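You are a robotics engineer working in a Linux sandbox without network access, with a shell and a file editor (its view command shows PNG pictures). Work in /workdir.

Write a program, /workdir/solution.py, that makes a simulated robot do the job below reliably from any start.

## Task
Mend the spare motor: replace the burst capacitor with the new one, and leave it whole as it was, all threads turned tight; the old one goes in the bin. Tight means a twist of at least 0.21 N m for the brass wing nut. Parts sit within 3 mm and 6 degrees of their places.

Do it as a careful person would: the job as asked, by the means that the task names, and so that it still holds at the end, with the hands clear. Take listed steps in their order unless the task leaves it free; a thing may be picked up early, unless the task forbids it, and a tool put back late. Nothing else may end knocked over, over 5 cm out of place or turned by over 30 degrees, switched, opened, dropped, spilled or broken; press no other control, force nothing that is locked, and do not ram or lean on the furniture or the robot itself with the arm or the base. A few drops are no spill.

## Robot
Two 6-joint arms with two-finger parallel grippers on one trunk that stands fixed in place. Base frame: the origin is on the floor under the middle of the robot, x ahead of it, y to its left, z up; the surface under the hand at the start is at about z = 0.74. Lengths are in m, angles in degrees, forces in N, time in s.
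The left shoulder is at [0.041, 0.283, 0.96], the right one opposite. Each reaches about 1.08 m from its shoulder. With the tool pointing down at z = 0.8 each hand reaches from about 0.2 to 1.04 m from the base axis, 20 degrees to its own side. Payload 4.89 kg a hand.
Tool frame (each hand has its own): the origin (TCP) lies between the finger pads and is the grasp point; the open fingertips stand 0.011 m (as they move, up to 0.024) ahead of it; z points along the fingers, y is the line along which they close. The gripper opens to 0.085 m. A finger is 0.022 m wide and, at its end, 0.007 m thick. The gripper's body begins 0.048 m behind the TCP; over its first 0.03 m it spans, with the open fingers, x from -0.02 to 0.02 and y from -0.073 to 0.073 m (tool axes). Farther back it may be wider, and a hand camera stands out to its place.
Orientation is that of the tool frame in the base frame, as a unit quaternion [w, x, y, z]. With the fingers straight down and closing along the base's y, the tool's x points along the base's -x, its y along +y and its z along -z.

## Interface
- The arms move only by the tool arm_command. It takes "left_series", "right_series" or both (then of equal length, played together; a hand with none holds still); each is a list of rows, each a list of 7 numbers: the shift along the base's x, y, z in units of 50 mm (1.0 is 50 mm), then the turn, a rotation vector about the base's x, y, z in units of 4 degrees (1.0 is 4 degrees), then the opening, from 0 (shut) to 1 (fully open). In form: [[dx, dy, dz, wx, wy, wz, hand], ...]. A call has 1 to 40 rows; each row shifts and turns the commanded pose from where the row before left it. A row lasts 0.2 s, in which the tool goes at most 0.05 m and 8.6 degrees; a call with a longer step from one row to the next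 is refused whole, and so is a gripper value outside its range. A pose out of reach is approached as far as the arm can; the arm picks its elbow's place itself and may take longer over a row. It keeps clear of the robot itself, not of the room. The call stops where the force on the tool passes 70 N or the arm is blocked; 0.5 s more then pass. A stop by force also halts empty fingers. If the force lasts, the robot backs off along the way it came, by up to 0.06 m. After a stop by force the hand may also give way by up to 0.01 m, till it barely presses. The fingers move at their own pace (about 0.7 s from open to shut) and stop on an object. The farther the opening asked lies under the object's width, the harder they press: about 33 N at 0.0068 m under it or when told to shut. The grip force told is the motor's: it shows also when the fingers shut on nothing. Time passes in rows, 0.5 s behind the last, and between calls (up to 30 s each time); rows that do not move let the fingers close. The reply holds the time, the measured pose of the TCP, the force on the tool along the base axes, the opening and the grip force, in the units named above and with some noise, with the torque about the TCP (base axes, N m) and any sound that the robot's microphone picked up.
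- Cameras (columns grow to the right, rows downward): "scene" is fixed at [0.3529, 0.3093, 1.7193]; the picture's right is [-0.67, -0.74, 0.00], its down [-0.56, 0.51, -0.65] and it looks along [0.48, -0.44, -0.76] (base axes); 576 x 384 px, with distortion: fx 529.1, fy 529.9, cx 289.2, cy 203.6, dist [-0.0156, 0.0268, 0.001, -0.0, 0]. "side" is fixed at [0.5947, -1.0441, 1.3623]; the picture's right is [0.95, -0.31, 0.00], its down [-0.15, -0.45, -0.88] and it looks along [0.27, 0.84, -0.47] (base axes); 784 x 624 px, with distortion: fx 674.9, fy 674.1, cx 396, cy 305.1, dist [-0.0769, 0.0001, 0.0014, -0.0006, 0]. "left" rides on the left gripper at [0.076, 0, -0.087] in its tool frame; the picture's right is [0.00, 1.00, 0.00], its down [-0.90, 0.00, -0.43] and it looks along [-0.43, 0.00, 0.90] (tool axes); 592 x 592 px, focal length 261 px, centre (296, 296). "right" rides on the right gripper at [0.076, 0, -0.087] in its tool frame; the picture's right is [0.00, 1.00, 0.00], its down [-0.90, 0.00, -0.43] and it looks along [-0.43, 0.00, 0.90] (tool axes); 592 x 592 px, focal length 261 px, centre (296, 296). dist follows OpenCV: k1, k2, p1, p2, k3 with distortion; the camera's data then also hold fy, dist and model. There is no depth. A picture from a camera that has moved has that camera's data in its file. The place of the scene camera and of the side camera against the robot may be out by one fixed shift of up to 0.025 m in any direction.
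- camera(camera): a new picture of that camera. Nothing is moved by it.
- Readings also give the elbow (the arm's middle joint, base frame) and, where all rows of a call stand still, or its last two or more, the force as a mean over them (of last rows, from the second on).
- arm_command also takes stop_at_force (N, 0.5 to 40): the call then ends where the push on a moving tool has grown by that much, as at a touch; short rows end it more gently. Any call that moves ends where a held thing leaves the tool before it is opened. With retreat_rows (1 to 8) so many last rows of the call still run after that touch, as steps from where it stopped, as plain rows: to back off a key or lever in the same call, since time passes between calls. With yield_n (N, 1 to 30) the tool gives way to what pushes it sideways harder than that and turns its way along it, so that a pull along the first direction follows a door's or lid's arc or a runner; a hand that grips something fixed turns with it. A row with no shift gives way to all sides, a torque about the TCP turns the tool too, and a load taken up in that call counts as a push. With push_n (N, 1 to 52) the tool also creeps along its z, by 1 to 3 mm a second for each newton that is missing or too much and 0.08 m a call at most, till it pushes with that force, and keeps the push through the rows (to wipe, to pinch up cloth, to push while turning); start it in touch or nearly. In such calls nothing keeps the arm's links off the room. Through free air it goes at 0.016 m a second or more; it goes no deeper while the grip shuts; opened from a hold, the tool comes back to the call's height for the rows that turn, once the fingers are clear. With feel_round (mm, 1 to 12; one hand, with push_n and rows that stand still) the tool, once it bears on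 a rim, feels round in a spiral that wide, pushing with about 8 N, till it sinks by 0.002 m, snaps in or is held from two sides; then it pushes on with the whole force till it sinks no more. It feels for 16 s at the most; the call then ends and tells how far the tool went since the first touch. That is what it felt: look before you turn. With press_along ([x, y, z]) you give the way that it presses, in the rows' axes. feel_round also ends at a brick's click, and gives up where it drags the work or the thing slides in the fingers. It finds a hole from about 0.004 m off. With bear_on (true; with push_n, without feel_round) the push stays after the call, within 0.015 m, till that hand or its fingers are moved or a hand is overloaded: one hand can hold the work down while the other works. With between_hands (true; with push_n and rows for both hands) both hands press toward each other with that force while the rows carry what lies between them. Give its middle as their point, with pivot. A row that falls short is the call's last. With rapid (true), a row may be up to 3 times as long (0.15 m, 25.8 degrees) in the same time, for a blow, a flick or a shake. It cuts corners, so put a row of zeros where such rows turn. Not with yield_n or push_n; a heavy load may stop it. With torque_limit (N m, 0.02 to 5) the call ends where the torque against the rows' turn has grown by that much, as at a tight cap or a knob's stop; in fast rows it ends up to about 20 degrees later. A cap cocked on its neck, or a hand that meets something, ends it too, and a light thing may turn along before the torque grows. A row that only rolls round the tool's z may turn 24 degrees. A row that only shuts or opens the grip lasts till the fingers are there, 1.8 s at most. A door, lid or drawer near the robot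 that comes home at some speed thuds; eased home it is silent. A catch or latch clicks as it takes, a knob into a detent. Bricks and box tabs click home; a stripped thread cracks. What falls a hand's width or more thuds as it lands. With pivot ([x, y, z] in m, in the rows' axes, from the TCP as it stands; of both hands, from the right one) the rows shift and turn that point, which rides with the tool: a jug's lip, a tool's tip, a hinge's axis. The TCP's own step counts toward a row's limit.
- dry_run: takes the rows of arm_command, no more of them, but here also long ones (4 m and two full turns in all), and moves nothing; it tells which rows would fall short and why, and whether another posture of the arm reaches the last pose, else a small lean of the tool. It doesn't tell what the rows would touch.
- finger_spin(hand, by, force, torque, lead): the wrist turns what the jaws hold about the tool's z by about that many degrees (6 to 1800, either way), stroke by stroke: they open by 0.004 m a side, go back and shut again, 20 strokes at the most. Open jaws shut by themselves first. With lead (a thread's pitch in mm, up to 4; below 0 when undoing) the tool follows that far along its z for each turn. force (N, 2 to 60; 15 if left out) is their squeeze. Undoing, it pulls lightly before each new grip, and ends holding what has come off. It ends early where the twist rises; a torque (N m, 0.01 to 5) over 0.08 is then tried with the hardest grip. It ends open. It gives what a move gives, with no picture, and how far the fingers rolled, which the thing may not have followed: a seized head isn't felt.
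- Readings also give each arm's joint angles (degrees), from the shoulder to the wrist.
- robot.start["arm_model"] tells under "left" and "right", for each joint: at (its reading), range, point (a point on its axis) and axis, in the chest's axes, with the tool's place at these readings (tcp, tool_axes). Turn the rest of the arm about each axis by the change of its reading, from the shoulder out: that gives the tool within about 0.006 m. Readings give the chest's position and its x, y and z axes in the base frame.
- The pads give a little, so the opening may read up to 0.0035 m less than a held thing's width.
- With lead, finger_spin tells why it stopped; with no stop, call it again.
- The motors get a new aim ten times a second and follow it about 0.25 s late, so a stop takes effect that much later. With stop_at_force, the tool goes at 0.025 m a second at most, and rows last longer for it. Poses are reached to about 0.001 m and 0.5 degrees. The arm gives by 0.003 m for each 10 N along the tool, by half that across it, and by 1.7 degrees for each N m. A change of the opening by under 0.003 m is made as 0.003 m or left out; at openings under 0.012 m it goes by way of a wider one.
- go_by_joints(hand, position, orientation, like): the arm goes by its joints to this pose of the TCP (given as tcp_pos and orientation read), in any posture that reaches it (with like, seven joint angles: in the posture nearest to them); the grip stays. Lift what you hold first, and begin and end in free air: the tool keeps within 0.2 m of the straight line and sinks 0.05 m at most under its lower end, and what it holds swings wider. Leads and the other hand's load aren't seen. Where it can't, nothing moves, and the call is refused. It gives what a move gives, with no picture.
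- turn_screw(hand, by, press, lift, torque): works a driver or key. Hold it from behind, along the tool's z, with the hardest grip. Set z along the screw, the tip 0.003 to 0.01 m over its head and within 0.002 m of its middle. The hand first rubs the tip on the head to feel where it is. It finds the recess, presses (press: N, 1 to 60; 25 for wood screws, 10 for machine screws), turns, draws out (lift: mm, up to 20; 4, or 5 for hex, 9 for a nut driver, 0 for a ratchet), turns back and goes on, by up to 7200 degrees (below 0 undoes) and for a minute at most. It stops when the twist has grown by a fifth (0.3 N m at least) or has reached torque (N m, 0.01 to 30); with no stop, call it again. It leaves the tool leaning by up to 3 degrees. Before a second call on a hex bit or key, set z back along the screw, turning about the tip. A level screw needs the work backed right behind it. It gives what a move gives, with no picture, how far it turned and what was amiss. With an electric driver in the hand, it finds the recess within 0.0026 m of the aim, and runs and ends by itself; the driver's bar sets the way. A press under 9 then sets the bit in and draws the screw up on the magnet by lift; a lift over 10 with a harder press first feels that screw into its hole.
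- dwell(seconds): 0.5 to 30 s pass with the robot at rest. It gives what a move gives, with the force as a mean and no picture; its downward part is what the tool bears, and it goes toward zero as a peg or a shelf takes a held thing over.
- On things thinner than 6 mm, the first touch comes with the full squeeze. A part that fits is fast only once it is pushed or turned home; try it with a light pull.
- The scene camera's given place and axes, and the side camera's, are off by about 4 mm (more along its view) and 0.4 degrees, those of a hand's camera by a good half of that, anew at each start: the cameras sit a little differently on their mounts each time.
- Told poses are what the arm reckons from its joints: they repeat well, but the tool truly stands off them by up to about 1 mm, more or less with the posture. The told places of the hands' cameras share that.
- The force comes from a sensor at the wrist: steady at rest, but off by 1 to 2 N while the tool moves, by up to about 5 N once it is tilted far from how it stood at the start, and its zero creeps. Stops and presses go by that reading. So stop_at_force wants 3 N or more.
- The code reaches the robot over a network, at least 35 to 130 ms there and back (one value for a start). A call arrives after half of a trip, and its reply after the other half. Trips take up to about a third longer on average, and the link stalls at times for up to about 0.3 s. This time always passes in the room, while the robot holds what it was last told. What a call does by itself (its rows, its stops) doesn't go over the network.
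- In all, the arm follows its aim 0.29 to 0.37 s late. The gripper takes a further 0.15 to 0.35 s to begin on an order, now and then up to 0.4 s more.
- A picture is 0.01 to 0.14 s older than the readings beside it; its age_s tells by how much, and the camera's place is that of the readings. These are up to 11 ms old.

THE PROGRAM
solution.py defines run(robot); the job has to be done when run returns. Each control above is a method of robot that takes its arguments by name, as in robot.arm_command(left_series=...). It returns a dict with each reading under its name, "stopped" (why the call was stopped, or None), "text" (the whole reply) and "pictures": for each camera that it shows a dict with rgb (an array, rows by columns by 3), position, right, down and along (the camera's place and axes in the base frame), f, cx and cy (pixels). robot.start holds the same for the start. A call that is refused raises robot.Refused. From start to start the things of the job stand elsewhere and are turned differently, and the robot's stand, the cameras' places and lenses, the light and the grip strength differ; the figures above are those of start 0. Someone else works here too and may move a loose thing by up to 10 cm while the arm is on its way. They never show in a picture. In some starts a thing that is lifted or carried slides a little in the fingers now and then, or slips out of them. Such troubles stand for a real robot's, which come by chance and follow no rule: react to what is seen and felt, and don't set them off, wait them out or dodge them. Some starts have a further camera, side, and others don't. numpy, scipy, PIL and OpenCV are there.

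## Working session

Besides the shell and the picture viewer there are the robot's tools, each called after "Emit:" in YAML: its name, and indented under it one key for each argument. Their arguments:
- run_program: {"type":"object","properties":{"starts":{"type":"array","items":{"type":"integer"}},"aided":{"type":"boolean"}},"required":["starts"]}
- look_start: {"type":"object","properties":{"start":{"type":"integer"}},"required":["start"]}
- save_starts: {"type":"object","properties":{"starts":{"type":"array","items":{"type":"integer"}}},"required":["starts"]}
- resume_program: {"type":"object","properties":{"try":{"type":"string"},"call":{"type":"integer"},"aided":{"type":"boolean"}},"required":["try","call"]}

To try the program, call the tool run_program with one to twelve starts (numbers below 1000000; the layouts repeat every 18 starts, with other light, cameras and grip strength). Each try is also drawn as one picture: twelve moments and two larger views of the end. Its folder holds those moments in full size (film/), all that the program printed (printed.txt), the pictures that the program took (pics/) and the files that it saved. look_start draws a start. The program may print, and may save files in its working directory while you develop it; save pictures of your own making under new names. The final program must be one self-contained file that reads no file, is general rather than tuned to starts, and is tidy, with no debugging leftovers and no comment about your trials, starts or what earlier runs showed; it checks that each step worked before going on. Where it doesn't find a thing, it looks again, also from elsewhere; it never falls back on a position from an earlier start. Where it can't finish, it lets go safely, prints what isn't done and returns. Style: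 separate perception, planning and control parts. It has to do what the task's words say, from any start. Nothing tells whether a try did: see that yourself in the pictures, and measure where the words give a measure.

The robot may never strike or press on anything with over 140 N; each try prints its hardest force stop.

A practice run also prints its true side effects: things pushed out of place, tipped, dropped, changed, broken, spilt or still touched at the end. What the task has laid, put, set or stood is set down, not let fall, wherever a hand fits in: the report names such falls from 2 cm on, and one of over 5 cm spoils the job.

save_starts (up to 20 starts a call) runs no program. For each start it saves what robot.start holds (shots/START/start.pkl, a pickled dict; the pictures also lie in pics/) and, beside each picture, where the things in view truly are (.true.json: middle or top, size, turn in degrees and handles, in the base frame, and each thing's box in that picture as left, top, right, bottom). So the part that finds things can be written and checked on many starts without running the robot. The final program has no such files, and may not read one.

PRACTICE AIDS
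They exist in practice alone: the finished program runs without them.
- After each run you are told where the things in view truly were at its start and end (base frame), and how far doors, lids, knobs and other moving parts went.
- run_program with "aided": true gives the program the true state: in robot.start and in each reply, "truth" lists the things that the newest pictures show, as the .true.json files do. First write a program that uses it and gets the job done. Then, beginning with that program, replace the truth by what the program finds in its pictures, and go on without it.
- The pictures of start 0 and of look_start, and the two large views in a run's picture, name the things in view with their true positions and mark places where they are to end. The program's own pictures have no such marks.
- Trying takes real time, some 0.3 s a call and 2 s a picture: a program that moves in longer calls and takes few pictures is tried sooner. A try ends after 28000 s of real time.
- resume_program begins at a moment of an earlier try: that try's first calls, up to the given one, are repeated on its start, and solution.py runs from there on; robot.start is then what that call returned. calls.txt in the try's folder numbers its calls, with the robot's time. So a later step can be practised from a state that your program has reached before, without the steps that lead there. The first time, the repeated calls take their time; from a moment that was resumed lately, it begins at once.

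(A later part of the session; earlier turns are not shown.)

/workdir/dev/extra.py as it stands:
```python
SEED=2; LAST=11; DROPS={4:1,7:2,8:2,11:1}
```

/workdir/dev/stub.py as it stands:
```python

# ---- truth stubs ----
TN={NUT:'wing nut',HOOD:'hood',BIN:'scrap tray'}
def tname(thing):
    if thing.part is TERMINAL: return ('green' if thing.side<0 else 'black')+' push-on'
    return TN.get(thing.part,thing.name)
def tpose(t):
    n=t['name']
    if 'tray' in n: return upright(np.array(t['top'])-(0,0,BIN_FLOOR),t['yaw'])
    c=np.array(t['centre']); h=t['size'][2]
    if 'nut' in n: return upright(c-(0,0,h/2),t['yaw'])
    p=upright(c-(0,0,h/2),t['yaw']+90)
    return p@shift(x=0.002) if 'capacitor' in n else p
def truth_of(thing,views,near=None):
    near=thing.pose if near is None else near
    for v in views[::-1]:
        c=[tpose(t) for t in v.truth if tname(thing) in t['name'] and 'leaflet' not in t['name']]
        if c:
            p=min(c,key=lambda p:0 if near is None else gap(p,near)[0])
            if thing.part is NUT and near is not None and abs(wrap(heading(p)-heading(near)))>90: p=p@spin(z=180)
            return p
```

```bash
cd /workdir && ls && wc -l src/*.py && cat build.sh && cat dev/mk.py && cat dev/hooks.py
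```

```text
__pycache__
build.sh
dev
e1.py
e10.py
e11.py
e12.py
e2.py
e3.py
e4.py
e5.py
e6.py
e7.py
e8.py
e9.py
geo.py
lib.py
mont.py
pics
runs
shots
show.py
solution.py
src
src_old1
src_old2
start0
v
   232 src/a_base.py
   255 src/b_fit.py
    93 src/c_models.py
   257 src/d_find.py
   504 src/e_plan.py
   149 src/f_hand.py
   273 src/g_work.py
   316 src/h_job.py
  2079 total
#!/bin/bash
# build.sh [stub|dev|final]
cd /workdir
case $1 in

dev) cat src/[a-y]_*.py dev/stub.py dev/hooks.py $2 > solution.py;;
*) cat src/[a-y]_*.py > solution.py;;
esac
python -m py_compile solution.py && wc -l solution.py
"""mk.py [RUN STEP] 'settings' : dev build with settings, optionally resuming RUN at STEP"""
import sys,pickle,zlib,base64,os
a=sys.argv[1:]; out=a[-1]+'\n'
if len(a)==3:
    raw=open(f'/workdir/runs/{a[0]}/state{int(a[1]):02d}.pk','rb').read()
    out+=f'RESUME={base64.b64encode(zlib.compress(raw))!r}\n'; print('try',a[0],'call',pickle.loads(raw)['call'])
open('/workdir/dev/extra.py','w').write(out); os.system('/workdir/build.sh dev dev/extra.py')

# ---- development hooks ----
import pickle,sys,traceback,time as _time
np.set_printoptions(suppress=True,linewidth=220)
_LOG=open('log.txt','w'); _N=[0]; _JOB=[None]
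def log(*a): print(*a,file=_LOG,flush=True)
def _v(p): return None if p is None else f"{np.round(place(p)*1000,1)} y{heading(p):.1f} t{tilt(p):.0f}"
def _who():
    f=sys._getframe(2); names=[]; thing=None
    while f:
        n=f.f_code.co_name
        if n not in ('<lambda>','run','play','move','go','<module>','_command','<listcomp>','_play','f') and 'self' in f.f_locals and isinstance(f.f_locals['self'],(Worker,Hand)): names.append(n)
        t=f.f_locals.get('thing') or f.f_locals.get('nut') or f.f_locals.get('terminal') or f.f_locals.get('new')
        if thing is None and isinstance(t,Thing): thing=t
        f=f.f_back
    return names[::-1],thing
_cmd0=Hand._command
def _cmd(self,steps,**o):
    n=len(self.heard); r=_cmd0(self,steps,**o); R=self.reading; s=self.side; l,y=lean_and_yaw(self.pose)
    h=f"h={((self.pose@self.load.grip)[2,3]-self.load.thing.home[2,3])*1000:.1f}" if self.load else ''
    log(f"{R['time']:.0f} {s[0]} {'>'.join(_who()[0])} p={np.round(place(self.pose)*1000,1)} e={np.round((place(self.pose)-place(self.aim))*1000,1)} yaw={y:.1f} lean={np.round(l[:2],1)} F={R[s+'_wrist_force']} Mz={self.twist} w={self.width*1000:.1f} {h}",self.heard[n:] or '',(r or '').split('hand): ')[-1][:60])
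    return r
Hand._command=_cmd
_look0=Hand.look
class _Tap:
    def __init__(s,robot): s.robot=robot
    def camera(s,**k): s.reply=s.robot.camera(**k); return s.reply
def _look(self):
    robot=self.robot; self.robot=tap=_Tap(robot)
    try: v=_look0(self)
    finally: self.robot=robot
    v.truth=tap.reply.get('truth') or []
    names,thing=_who(); thing=self.load.thing if self.load else thing; B=_JOB[0].bench
    names=[n for n in names if n!='views_of']
    _N[0]+=1; v.name=name=f"{_N[0]:03d}_{self.side[0]}_{'-'.join(names[:1]+names[1:][-1:])}"
    cv2.imwrite('v'+name+'.png',v.rgb[:,:,::-1])
    pickle.dump(dict(f=v.focal,tool=v.tool,opening=v.opening,side=self.side,truth=v.truth,names=names,time=self.reading['time'],mount=self.mount,
        thing=thing and thing.name,guess=thing and thing.pose,grip=self.load and self.load.grip,
        known={t.name:t.pose for t in B.things} if B else None,homes={t.name:t.home for t in B.things} if B else None,astray=thing and thing.astray,unit=B and B.unit),open('v'+name+'.pkl','wb'))
    log('  LOOK',name,thing and thing.name,[(t.get('centre',t.get('top')),t.get('yaw'),t.get('tilt')) for t in v.truth if thing and tname(thing) in t['name'] and 'leaflet' not in t['name']] or '')
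    return v
Hand.look=_look
_init0=Job.__init__
def _init(self,robot): _JOB[0]=self; _init0(self,robot)
Job.__init__=_init
_tinit=Trouble.__init__
def _trouble(self,*a): log('  TROUBLE',*a); print('  trouble:',str(a[0])[:110],round(max(h.reading['time'] for h in _JOB[0].hands.values()))); _tinit(self,*a)
Trouble.__init__=_trouble
_S=[]
def _wrap(name,show):
    f=globals()[name]
    def g(*a,**k):
        t0=_time.process_time(); r=f(*a,**k); show(r,_time.process_time()-t0,*a,**k); return r
    globals()[name]=g
def _err(thing,views,r):
    p=r is not None and truth_of(thing,views,r)
    if p is None or p is False: return ''
    d=apply(r,middle_of(thing.look))-apply(p,middle_of(thing.look))
    return f"ERR {np.round(d*1000,1)} {wrap(heading(r)-heading(p),thing.look.period):.1f}"
def _scores(): s=[round(float(x),2) for x in _S]; _S.clear(); return s
_wrap('search',lambda r,t,*a,**k:_S.append(r[1]))
_wrap('find',lambda r,t,thing,views,b,c,sp:log('  find',thing.name,sp,_v(r),_scores()[:14],f'{t:.1f}s',_err(thing,views,r)))
_wrap('adjusted',lambda r,t,thing,views,*a,**k:log('  adjusted',thing.name,_v(r),_scores(),f'{t:.1f}s',_err(thing,views,r)))
_wrap('held',lambda r,t,load,view:log('  held',load.thing.name,np.round((place(r)-place(load.grip))*1000,1),round(gap(r,load.grip)[1],1),_scores(),f'{t:.1f}s',_err(load.thing,[view],view.tool@r)))
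_wrap('find_unit',lambda r,t,views:log('  unit',_v(r),_scores(),f'{t:.1f}s'))
_wrap('find_mount',lambda r,t,view:log('  mount',r is not None and np.round(place(r)*1000,1)))
_wrap('turned_to_key',lambda r,t,*a:log('  key',_v(r[0]),round(r[1],2)))
_attempt0=attempt
def attempt(job,action,troubles):
    try: r=_attempt0(job,action,troubles)
    except Exception: log(traceback.format_exc()); raise
    return r

# ---- state saving, resuming and practice drops ----
RESUME=None; DROPS={}; SEED=0; LAST=99; _CALLS=[0]; _STEP=[0]; _DROPPED={}; _TRY={}
class _Count:
    def __init__(s,robot): s._r=robot; s.start=robot.start; s.Refused=robot.Refused
    def __getattr__(s,n):
        f=getattr(s._r,n)
        def g(**k):
            r=f(**k); _CALLS[0]+=1; return r
        return g
_steps0=Job.steps
def _steps(self):
    first=0
    if RESUME:
        import base64,zlib
        d=pickle.loads(zlib.decompress(base64.b64decode(RESUME))); first=d['step']; _CALLS[0]=d['call']
        self.set_up(d['unit']); ft=self.bench.free_table=FreeTable.__new__(FreeTable); ft.__dict__.update(d['free'])
        if not hasattr(ft,'back'): ft.back=ft.corner@shift(0.49,0.1)
        for t in self.bench.things: t.pose,t.home,t.astray=d['things'][t.name]
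        for s,h in self.hands.items(): h.mount=d['mounts'][s]; h.opening=d['openings'][s]
        self.hand=self.hands[d['side']]
    def saving(k,text,action):
        def f():
            _TRY[k]=_TRY.get(k,-1)+1; _STEP[0]=k; n=k+20*_TRY[k]; log('STEP',k,text,'call',_CALLS[0],'state',n)
            if k>1: pickle.dump(dict(step=k,call=_CALLS[0],unit=self.bench.unit,free=self.bench.free_table.__dict__,things={t.name:(t.pose,t.home,t.astray) for t in self.bench.things},
                    mounts={s:h.mount for s,h in self.hands.items()},openings={s:h.opening for s,h in self.hands.items()},side=self.hand.side),open(f'state{n:02d}.pk','wb'))
            action()
        return text,f
    return [saving(k,*s) for k,s in enumerate(_steps0(self))][first:LAST+1]
Job.steps=_steps
_run0=run; _RNG=[None]; _PLAN=[None]
def run(robot):
    _RNG[0]=np.random.default_rng([SEED,int(abs(sum(robot.start['right_tcp_pos']))*1e4),int(robot.start['pictures']['left']['rgb'].sum()%99991) if 'left' in robot.start.get('pictures',{}) else 0])
    _run0(_Count(robot))
_play0=Hand.play
def _play(self,steps,rest=0,**o):
    steps=list(steps); names=_who()[0]; k=_STEP[0]
    if self.load and not o and 'bring' in names and 'creep' not in names and 'recover' not in names and len(steps)>3 and _DROPPED.get(k,0)<DROPS.get(k,0) and self.load.thing.name in STEP_THING.get(k,self.load.thing.name) and 'move_aside' not in names:
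        _DROPPED[k]=_DROPPED.get(k,0)+1; n=int((FRACS.pop(0) if FRACS else _RNG[0].random())*len(steps))
        w=self.width+0.008; n and _play0(self,steps[:n]); _play0(self,[w,None,None,None,None]); log('  DROP',self.load.thing.name,_v(self.pose@self.load.grip),f'row {n}/{len(steps)}','unit frame',np.round(apply(inverse(_JOB[0].bench.unit),place(self.pose@self.load.grip))*1000))
        print('  drop',self.load.thing.name,np.round(apply(inverse(_JOB[0].bench.unit),place(self.pose@self.load.grip))*1000))
        _play0(self,[0.0],1); return _play0(self,steps[n:],rest)
    return _play0(self,steps,rest,**o)
STEP_THING={5:'right terminal',6:'left terminal'}; FRACS=[]
Hand.play=_play
_route0=Bench.route
def _route(self,*a,**k):
    r=_route0(self,*a,**k)
    if not r[1]: log('  TIGHT route')
    return r
Bench.route=_route
```

```bash
cd /workdir && cat src/a_base.py src/b_fit.py
```

```text
"""Replace the motor's start capacitor.

The job: take off two wing nuts, the hood and two push-on terminals, stand the burst
capacitor in the bin, seat the new one, and put everything back in reverse order.

Perception fits edge models of the parts to the hand cameras' pictures, planning picks
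hands, grasps and free places, and control makes the guarded moves.
Lengths are in metres, angles in degrees; a pose is a 4 x 4 matrix in the base frame.
"""
import functools
import itertools
from collections import namedtuple

import cv2
import numpy as np
from scipy import ndimage
from scipy.spatial import ConvexHull
from scipy.spatial.transform import Rotation

MM = 0.001


class Trouble(Exception):
    """A step did not work out."""


# ======================================================================================
# Poses
# ======================================================================================

def pose(xyz=(0, 0, 0), rot=None):
    result = np.eye(4)
    result[:3, 3] = xyz
    if rot is not None:
        result[:3, :3] = rot
    return result


def shift(x=0.0, y=0.0, z=0.0):
    return pose((x, y, z))


def spin(x=0.0, y=0.0, z=0.0):
    """The turn by this rotation vector."""
    return pose(rot=Rotation.from_rotvec([x, y, z], degrees=True).as_matrix())


def inverse(p):
    return pose(-p[:3, :3].T @ p[:3, 3], p[:3, :3].T)


def apply(p, points):
    return np.asarray(points, float) @ p[:3, :3].T + p[:3, 3]


def place(p):
    return p[:3, 3].copy()


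def heading(p):
    """Where the pose's x axis points, seen from above."""
    return np.degrees(np.arctan2(p[1, 0] - p[0, 1], p[0, 0] + p[1, 1]))


def tilt(p):
    return np.degrees(np.arccos(np.clip(p[2, 2], -1, 1)))


def tipping_axis(p):
    """The axis, in a pose's own frame, about which it is tipped from upright."""
    axis = np.cross(p[2, :3], (0, 0, 1))
    return axis / (np.linalg.norm(axis) + 1e-12)


def upright(xyz, yaw=0.0):
    return pose(xyz) @ spin(z=yaw)


def raised(p, height):
    return shift(z=height) @ p


def wrap(angle, period=360.0):
    return (angle + period / 2) % period - period / 2


def gap(a, b):
    """Distance and angle between two poses."""
    turn = Rotation.from_matrix(a[:3, :3].T @ b[:3, :3]).magnitude()
    return np.linalg.norm(a[:3, 3] - b[:3, 3]), np.degrees(turn)


FINGERS_DOWN = spin(y=180)


# ======================================================================================
# The parts
# ======================================================================================
# Each part's frame lies in the middle of its foot. The unit's frame lies on the table
# under the capacitor, with x toward the motor; a fitted part's x points the same way.

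TABLE_HEIGHT = 0.74     # roughly; the true height is measured
BOARD_TOP, PLATE_TOP, CAPACITOR_SEAT, CUP_RIM = 0.020, 0.023, 0.024, 0.049
TERMINAL_SEAT, TAB_TOP, TAB_Y = 0.1122, 0.122, 0.012
HOOD_SEAT, NUT_SEAT, STUD_TOP, STUD_Y = 0.108, 0.151, 0.163, 0.056
BIN_FLOOR, BIN_HEIGHT = 0.004, 0.05
THREAD_PITCH = 1 * MM


class Block:
    """A box, or the upright cylinder inside it."""

    def __init__(self, low, high, is_round=False):
        self.low, self.high, self.is_round = np.minimum(low, high), np.maximum(low, high), is_round

    @classmethod
    def column(cls, radius, bottom, top, y=0.0):
        return cls((-radius, y - radius, bottom), (radius, y + radius, top), True)

    def distance(self, points):
        off, half = points - (self.low + self.high) / 2, (self.high - self.low) / 2
        out = np.abs(off) - half
        if self.is_round:
            out = np.c_[np.hypot(off[:, 0], off[:, 1]) - half[0], out[:, 2]]
        return np.linalg.norm(np.maximum(out, 0), axis=1) + np.minimum(out.max(1), 0)


class Part:
    """A kind of part: its shape, and how the jaws take it.

    depth is how far it has to rise to come free of its seat; up to the height sunk it has found
    its way in. The point at grip_height on its axis comes grip_depth ahead of the TCP, and the
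    open fingers pass over it from hover higher up. yaws and leans map the possible turns of the
    hand to how unwelcome they are. However it lies, it can be pinched at the points in pinches,
    best by that much of the pads (bite), and it settles upright from a tilt of up to steady.
    It is carried at least carry_height over the table.
    """

    def __init__(self, blocks, depth=0.0, sunk=0.0, width=0.0, opening=0.0, grip_height=0.0, grip_depth=0.0,
                 hover=0.03, yaws=None, leans=None, least_room=3 * MM, pinches=(), bite=0.0, steady=0,
                 carry_height=0.02):
        self.blocks, self.depth, self.sunk, self.width, self.opening = blocks, depth, sunk, width, opening
        self.grip_height, self.grip_depth, self.hover = grip_height, grip_depth, hover
        self.yaws, self.leans, self.least_room = yaws, leans, least_room
        self.pinches, self.bite, self.steady, self.carry_height = pinches, bite, steady, carry_height

    def grasps(self):
        """(cost, pose of the tool in the part's frame), the plainest first."""
        options = sorted((a + b, yaw, lean) for yaw, a in self.yaws.items() for lean, b in self.leans.items())
        for cost, yaw, lean in options:
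            yield cost, upright((0, 0, self.grip_height), yaw) @ spin(y=-lean) @ FINGERS_DOWN @ shift(z=-self.grip_depth)


NUT = Part([Block.column(0.0065, 0, 0.008), Block((-0.015, -0.0015, 0.003), (0.015, 0.0015, 0.018))],
           depth=STUD_TOP - NUT_SEAT, sunk=0.009, width=0.0125, opening=0.04, grip_height=0.006, grip_depth=0.020,
           yaws={0: 0, 180: 0}, leans={0: 0}, least_room=0.5 * MM,
           pinches=[(0, 0, 0.0145)], bite=0.004, steady=30)
HOOD = Part([Block((-0.032, -0.074, 0.034), (0.032, 0.074, 0.043)), Block.column(0.012, 0.043, 0.066),
             *(Block((side * 0.027, -0.074, 0), (side * 0.032, 0.074, 0.043)) for side in (-1, 1)),
             *(Block((-0.032, side * 0.069, 0), (0.032, side * 0.074, 0.043)) for side in (-1, 1))],
            depth=STUD_TOP - HOOD_SEAT, sunk=0.006, width=0.024, opening=0.05, grip_height=0.058, grip_depth=0.014,
            yaws={0: 0, 20: 3, -20: 3, 45: 8, -45: 8, 90: 20, -90: 20, 180: 30}, leans={0: 0, 8: 4, 16: 10},
            pinches=[(0, 0, 0.059), (0, -0.0725, 0.01), (0, 0.0725, 0.01)], bite=0.008, steady=20)
TERMINAL = Part([Block((-0.005, -0.006, 0), (0.005, 0.006, 0.026))],
                depth=TAB_TOP - TERMINAL_SEAT, sunk=0.006, width=0.010, opening=0.03, grip_height=0.019, grip_depth=0.017,
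                yaws={90: 0, -90: 0}, leans={0: 0, 6: 4, -6: 4, 12: 10, -12: 10, 18: 20, -18: 20},
                pinches=[(0, 0, 0.018), (0, 0, 0.023)], bite=0.004, steady=15)
CAPACITOR = Part([Block.column(0.0225, 0, 0.089), Block((-0.001, -0.015, 0.089), (0.001, 0.015, 0.098))],
                 depth=CUP_RIM - CAPACITOR_SEAT, sunk=0.007, width=0.045, opening=0.062, grip_height=0.076, grip_depth=0.008,
                 hover=0.045, yaws={yaw: abs(abs(yaw) - 90) / 10 for yaw in range(-180, 180, 15)},
                 leans={lean: abs(lean) / 2 for lean in range(-24, 25, 8)},
                 pinches=[(0, 0, 0.065)], bite=0.011, steady=10, carry_height=0.04)
BIN = Part([Block((-0.075, side * 0.061, 0), (0.075, side * 0.065, BIN_HEIGHT)) for side in (-1, 1)]
           + [Block((side * 0.071, -0.065, 0), (side * 0.075, 0.065, BIN_HEIGHT)) for side in (-1, 1)])

TABLE = Block((-1, -1, -0.05), (1, 1, 0))
BOARD = Block((-0.05, -0.148, 0), (0.27, 0.148, BOARD_TOP))
PLATE = Block((-0.032, -0.074, 0), (0.032, 0.074, PLATE_TOP))
GROUND = [TABLE, BOARD, PLATE]
MOTOR_BLOCKS = [
    Block((0.07, -0.045, 0), (0.11, 0.045, 0.135)),             # terminal box
    Block((0.105, -0.17, 0), (0.29, 0.14, 0.19)),               # motor
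    Block.column(0.027, 0, CUP_RIM),
    *(Block.column(0.008, 0, NUT_SEAT - 0.003, y) for y in (-STUD_Y, STUD_Y)),
    *(Block.column(0.003, 0, STUD_TOP, y) for y in (-STUD_Y, STUD_Y)),
]
TERMINAL_ROOM = Block((-0.04, -0.165, 0.06), (0.07, 0.165, 0.1))     # where the hand parks the terminals


def lead_block(side):
    """The room that a loose terminal's lead takes up."""
    return Block((0.045, side * 0.04, 0), (0.1, side * 0.13, 0.11))


class Thing:
    """One part on the bench. home is its seat on the unit; side is -1 on the right and 1 on the left.

    It is astray from when it has slipped or been missed until it is gripped again.
    """

    def __init__(self, name, part, look, home=None, side=0):
        self.name, self.part, self.look, self.side = name, part, look, side
        self.home = self.pose = home
        self.astray = False

    @property
    def height(self):
        """How far it is above its seat."""
        return self.pose[2, 3] - self.home[2, 3]

    @property
    def at_home(self):
        """Whether it is on its seat, all the way down or not."""
        if self.home is None or self.pose is None or self.has_fallen:
            return False
        return np.hypot(*(self.pose - self.home)[:2, 3]) < 5 * MM and -0.02 < self.height < self.part.depth

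    @property
    def has_fallen(self):
        return tilt(self.pose) > 65

    @property
    def has_entered(self):
        return self.at_home and self.height <= self.part.sunk

    @property
    def is_seated(self):
        return self.at_home and self.height <= 4 * MM


Load = namedtuple("Load", "thing grip")    # grip: the thing's pose in the tool's frame


# ======================================================================================
# Perception: pictures, shapes, and fitting the one to the other
# ======================================================================================

CAMERA_MOUNT = pose((0.0756, 0, -0.087)) @ spin(y=-25.5) @ spin(z=90)


def finger_tip(opening):
    """How far the fingertips stand ahead of the TCP; they draw back as the jaws open."""
    return np.interp(opening, [0, 0.02, 0.04, 0.06, 0.085], [0.024, 0.0237, 0.022, 0.0185, 0.011])


def corners(low, high):
    return np.array(list(itertools.product(*zip(low, high))), float)


def sample(image, pixels):
    """The image's values at an array of pixel positions."""
    flat = np.clip(pixels, -9, 9999).astype(np.float32).reshape(-1, 2)
    width = int(np.sqrt(len(flat))) + 1
    rows = np.zeros((width * width, 2), np.float32)
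    rows[:len(flat)] = flat
    values = cv2.remap(image, rows.reshape(width, width, 2), None, cv2.INTER_LINEAR, borderMode=cv2.BORDER_REPLICATE)
    return values.reshape((-1,) + image.shape[2:])[:len(flat)].reshape(pixels.shape[:-1] + image.shape[2:])


class View:
    """A hand camera's picture, with the poses that the hand and the camera had."""

    def __init__(self, picture, tool, mount, opening):
        self.rgb = np.ascontiguousarray(np.asarray(picture["rgb"])[:, :, :3])
        self.focal = picture["f"]
        self.centre = np.array([picture["cx"], picture["cy"]]) - 0.5
        self.size = np.array(self.rgb.shape[1::-1])
        self.tool, self.camera, self.opening = tool, tool @ mount, opening
        self.eye = place(self.camera)
        self.clear = self._clear_of_gripper()
        red, self.level, blue = cv2.split(np.log(cv2.GaussianBlur(self.rgb.astype(np.float32), (0, 0), 0.6) + 8))
        self.red, self.blue = red - self.level, blue - self.level
        self._maps = {}

    def project(self, points):
        local = (np.asarray(points) - self.eye) @ self.camera[:3, :3]
        return local[..., :2] / np.maximum(local[..., 2:], 0.005) * self.focal + self.centre

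    def shows(self, pixels):
        """1 where a pixel lies in the picture and is not covered by the gripper, else 0."""
        return sample(self.clear, pixels)

    def likeness(self, pixels, colour):
        """From 0 to 1, how well the picture has that colour there."""
        if colour not in self._maps:
            self._maps[colour] = np.clip(0.5 + colour(self.red, self.blue, self.level) / 0.12, 0, 1)
        return sample(self._maps[colour], pixels)

    def contrast(self, pixels, normals, blur):
        """The squared colour gradient across the given direction, less that along it."""
        if blur not in self._maps:
            smooth = cv2.GaussianBlur(np.log(self.rgb.astype(np.float32) + 25), (0, 0), blur)
            du, dv = (cv2.Scharr(smooth, cv2.CV_32F, *d) / 32 for d in ((1, 0), (0, 1)))
            self._maps[blur] = np.dstack([(du * du - dv * dv).mean(2), 2 * (du * dv).mean(2)])
        tensor = sample(self._maps[blur], pixels)
        nu, nv = normals[..., 0], normals[..., 1]
        return np.maximum(tensor[..., 0] * (nu * nu - nv * nv) + tensor[..., 1] * 2 * nu * nv, 0)

    def _clear_of_gripper(self):
        half, tip = self.opening / 2, finger_tip(self.opening)
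        blocks = [corners((-0.02, -0.038, -0.085), (0.036, 0.038, -0.058))]
        for side in (-1, 1):
            pad = corners((-0.0115, side * (half - 0.0003), tip - 0.038), (0.0115, side * (half + 0.008), tip))
            back = corners((-0.008, side * (half + 0.007), tip - 0.038), (0.008, side * (half + 0.015), tip - 0.004))
            joint = corners((-0.006, side * half, tip - 0.05), (0.02, side * (half + 0.03), tip - 0.036))
            root = corners((-0.006, side * 0.02, -0.085), (0.02, side * 0.075, -0.062))
            blocks += [pad, back, np.vstack([joint, root])]
        mask = np.zeros(self.size[::-1], np.uint8)
        mask[2:-2, 2:-2] = 1
        for block in blocks:
            pixels = np.clip(self.project(apply(self.tool, block)), -2000, 2000)
            cv2.fillConvexPoly(mask, cv2.convexHull(np.rint(pixels).astype(np.int32)), 0)
        return mask.astype(np.float32)


def line(a, b, step):
    """Edge points between two ends: rows of a point and a direction."""
    a, b = np.array(a, float), np.array(b, float)
    length = np.linalg.norm(b - a)
    count = max(round(length / step), 1)
    along = (np.arange(count)[:, None] + 0.5) / count
    return np.hstack([a + along * (b - a), np.tile((b - a) / length, (count, 1))])


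def circle(radius, z, x=0.0, y=0.0, sides=32):
    angle = np.linspace(0, 2 * np.pi, sides, endpoint=False)
    return np.c_[x + radius * np.cos(angle), y + radius * np.sin(angle), np.full(sides, z)]


def lathe(*profile, **options):
    """The corners of a round body, from (radius, height) pairs."""
    return np.vstack([circle(radius, z, **options) for radius, z in profile])


def bevelled(low, high, bevel):
    """The corners of a box whose edges are cut off."""
    return np.vstack([corners(low + inset, high - inset) for inset in bevel * (1 - np.eye(3))])


def loop(points):
    return list(zip(points, np.roll(points, -1, 0)))


class Solid:
    """A convex body, given by its corners."""

    def __init__(self, points, step):
        hull = ConvexHull(points)
        self.planes = np.unique(hull.equations.round(7), axis=0)
        rows = []
        for face, neighbours in enumerate(hull.neighbors):
            for k, other in enumerate(neighbours):
                normals = hull.equations[[face, other], :3]
                if face < other and normals[0] @ normals[1] < 0.9999:
                    edge = line(*hull.points[np.delete(hull.simplices[face], k)], step)
                    rows.append(np.hstack([edge, np.tile(normals.ravel(), (len(edge), 1))]))
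        self.edges, self.first, self.second = np.split(np.vstack(rows), [6, 9], axis=1)
        self.sharp = (self.first * self.second).sum(1) < 0.5

    def edges_from(self, eye):
        """Its outline and the sharp edges that face the eye."""
        first, second = (((eye - self.edges[:, :3]) * normal).sum(1) > 0 for normal in (self.first, self.second))
        return self.edges[(first != second) | (first & self.sharp)]

    def hides(self, points, eye):
        outside = points @ self.planes[:, :3].T + self.planes[:, 3] + 0.1 * MM
        nearing = -(eye - points) @ self.planes[:, :3].T
        cuts = outside / np.where(np.abs(nearing) < 1e-12, 1e-12, nearing)
        return np.where(nearing >= 0, cuts, 0).max(1).clip(0) < np.where(nearing < 0, cuts, 1).min(1)


class Shape:
    """How a part looks: convex solids, lines drawn on them, and points that show its colour.

    All sizes are given in mm; step is the spacing of the points along the edges.
    """

    def __init__(self, solids, marks=(), core=(), step=1.5):
        self.solids = [Solid(np.array(points) * MM, step * MM) for points in solids]
        self.corners = np.vstack([np.zeros((0, 3)), *solids]) * MM
        self.marks = np.vstack([np.zeros((0, 6))] + [line(*np.array(ends) * MM, step * MM) for ends in marks])
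        self.core = np.array(core, float).reshape(-1, 3) * MM

    def edges_from(self, eye):
        edges = np.vstack([self.marks] + [solid.edges_from(eye) for solid in self.solids])
        for solid in self.solids:
            edges = edges[~solid.hides(edges[:, :3], eye)]
        return edges


def edge_pixels(view, edges, where):
    """Pixels and unit normals of edge points, for one pose or a stack of poses."""
    axes = np.swapaxes(where[..., :3, :3], -1, -2)
    points = edges[:, :3] @ axes + where[..., None, :3, 3]
    pixels = view.project(points)
    along = view.project(points + 0.1 * MM * edges[:, 3:] @ axes) - pixels
    along /= np.linalg.norm(along, axis=-1, keepdims=True) + 1e-9
    return pixels, np.stack([-along[..., 1], along[..., 0]], -1)


def edge_strength(contrast, blur):
    """From 0 on a plain surface to 1 on a clear edge."""
    return contrast / (contrast + (0.045 / (blur + 0.4)) ** 2)


def nearest_edges(view, pixels, normals, spread, blur=0.7):
    """For each of a shape's edge points: how far across it the picture's edge lies, and how surely."""
    offsets = np.arange(-np.ceil(2 * spread) - 1, np.ceil(2 * spread) + 1.1, 0.5)
    contrast = view.contrast(pixels[:, None] + offsets[:, None] * normals[:, None], normals[:, None], blur)
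    before, here, after = np.sqrt(contrast[:, :-2]), np.sqrt(contrast[:, 1:-1]), np.sqrt(contrast[:, 2:])
    peak = (here >= before) & (here > after)
    across = offsets[1:-1] + peak * 0.25 * (after - before) / np.maximum(2 * here - before - after, 1e-9)
    weight = peak * edge_strength(contrast[:, 1:-1], blur) * np.exp(-0.5 * (across / spread) ** 2)
    total = weight.sum(1)
    return (weight * across).sum(1) / (total + 1e-9), np.minimum(total, 1)


def fit_edges(shape, views, guess, slack, frame=None, reach=2.0, masked=True):
    """Pull a pose onto the pictures' edges. Returns it, and the share of the edges that were found.

    slack is how far it is expected to be off along and about the axes of the frame (its own, if
    none is given), and reach how many pixels that makes.
    """
    frame = guess if frame is None else frame
    slack = np.array(slack, float)
    free = np.flatnonzero(slack)

    def moved(change):
        return frame @ shift(*change[:3]) @ spin(*change[3:]) @ inverse(frame) @ guess

    change, found = np.zeros(6), 0.0
    for spread in [*np.geomspace(reach, 0.8, 7), 0.8, 0.8]:
        where = moved(change)
        probes = np.array([moved(change + 0.01 * slack * (np.arange(6) == k)) for k in free])
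        normal, right = np.eye(len(free)), -change[free] / slack[free]
        hits = []
        for view in views:
            edges = shape.edges_from(apply(inverse(where), view.eye))
            if masked:
                edges = edges[view.shows(edge_pixels(view, edges, where)[0]) > 0.9]
            if len(edges) < 5:
                continue
            pixels, normals = edge_pixels(view, edges, where)
            miss, trust = nearest_edges(view, pixels, normals, spread)
            slopes = 100 * ((edge_pixels(view, edges, probes)[0] - pixels) * normals).sum(-1)
            normal += (slopes * trust) @ slopes.T
            right += (slopes * trust) @ miss
            hits.append(trust)
        if not hits:
            return guess, 0.0
        change[free] += np.linalg.solve(normal, right) * slack[free]
        found = float(np.concatenate(hits).mean())
    return moved(change), found


def grid(spans, step):
    """Offsets in three directions, up to these spans."""
    axes = [np.arange(-round(span / step), round(span / step) + 1) * step for span in spans]
    return np.stack(np.meshgrid(*axes, indexing="ij"), -1).reshape(-1, 3)


def edge_match(shape, views, where, offsets, blur, masked=True):
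    """How well the shape lies on the pictures' edges, shifted by each of the offsets."""
    middle = shift(*offsets.mean(0)) @ where
    total, count, whole = np.zeros(len(offsets)), np.zeros(len(offsets)), 0
    for view in views:
        edges = shape.edges_from(apply(inverse(middle), view.eye))
        edges = edges[::len(edges) // 120 + 1]
        normals = edge_pixels(view, edges, middle)[1]
        pixels = view.project(apply(where, edges[:, :3]) + offsets[:, None])
        shown = view.shows(pixels) if masked else np.ones(pixels.shape[:2])
        total += (edge_strength(view.contrast(pixels, normals, blur), blur / 3) * shown).sum(1)
        count += shown.sum(1)
        whole = max(whole, len(edges))
    return total / (count + 0.1 * whole + 1)


def colour_match(shape, colour, views, where, offsets):
    """How much of the shape has the colour in the pictures, shifted by each of the offsets."""
    points = apply(where, shape.core) + offsets[:, None]
    total, count = np.zeros(len(offsets)), np.zeros(len(offsets))
    for view in views:
        pixels = view.project(points)
        shown = view.shows(pixels)
        total += (view.likeness(pixels, colour) * shown).sum(1)
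        count += shown.sum(1)
    return total / np.maximum(count, 0.4 * len(shape.core))
```

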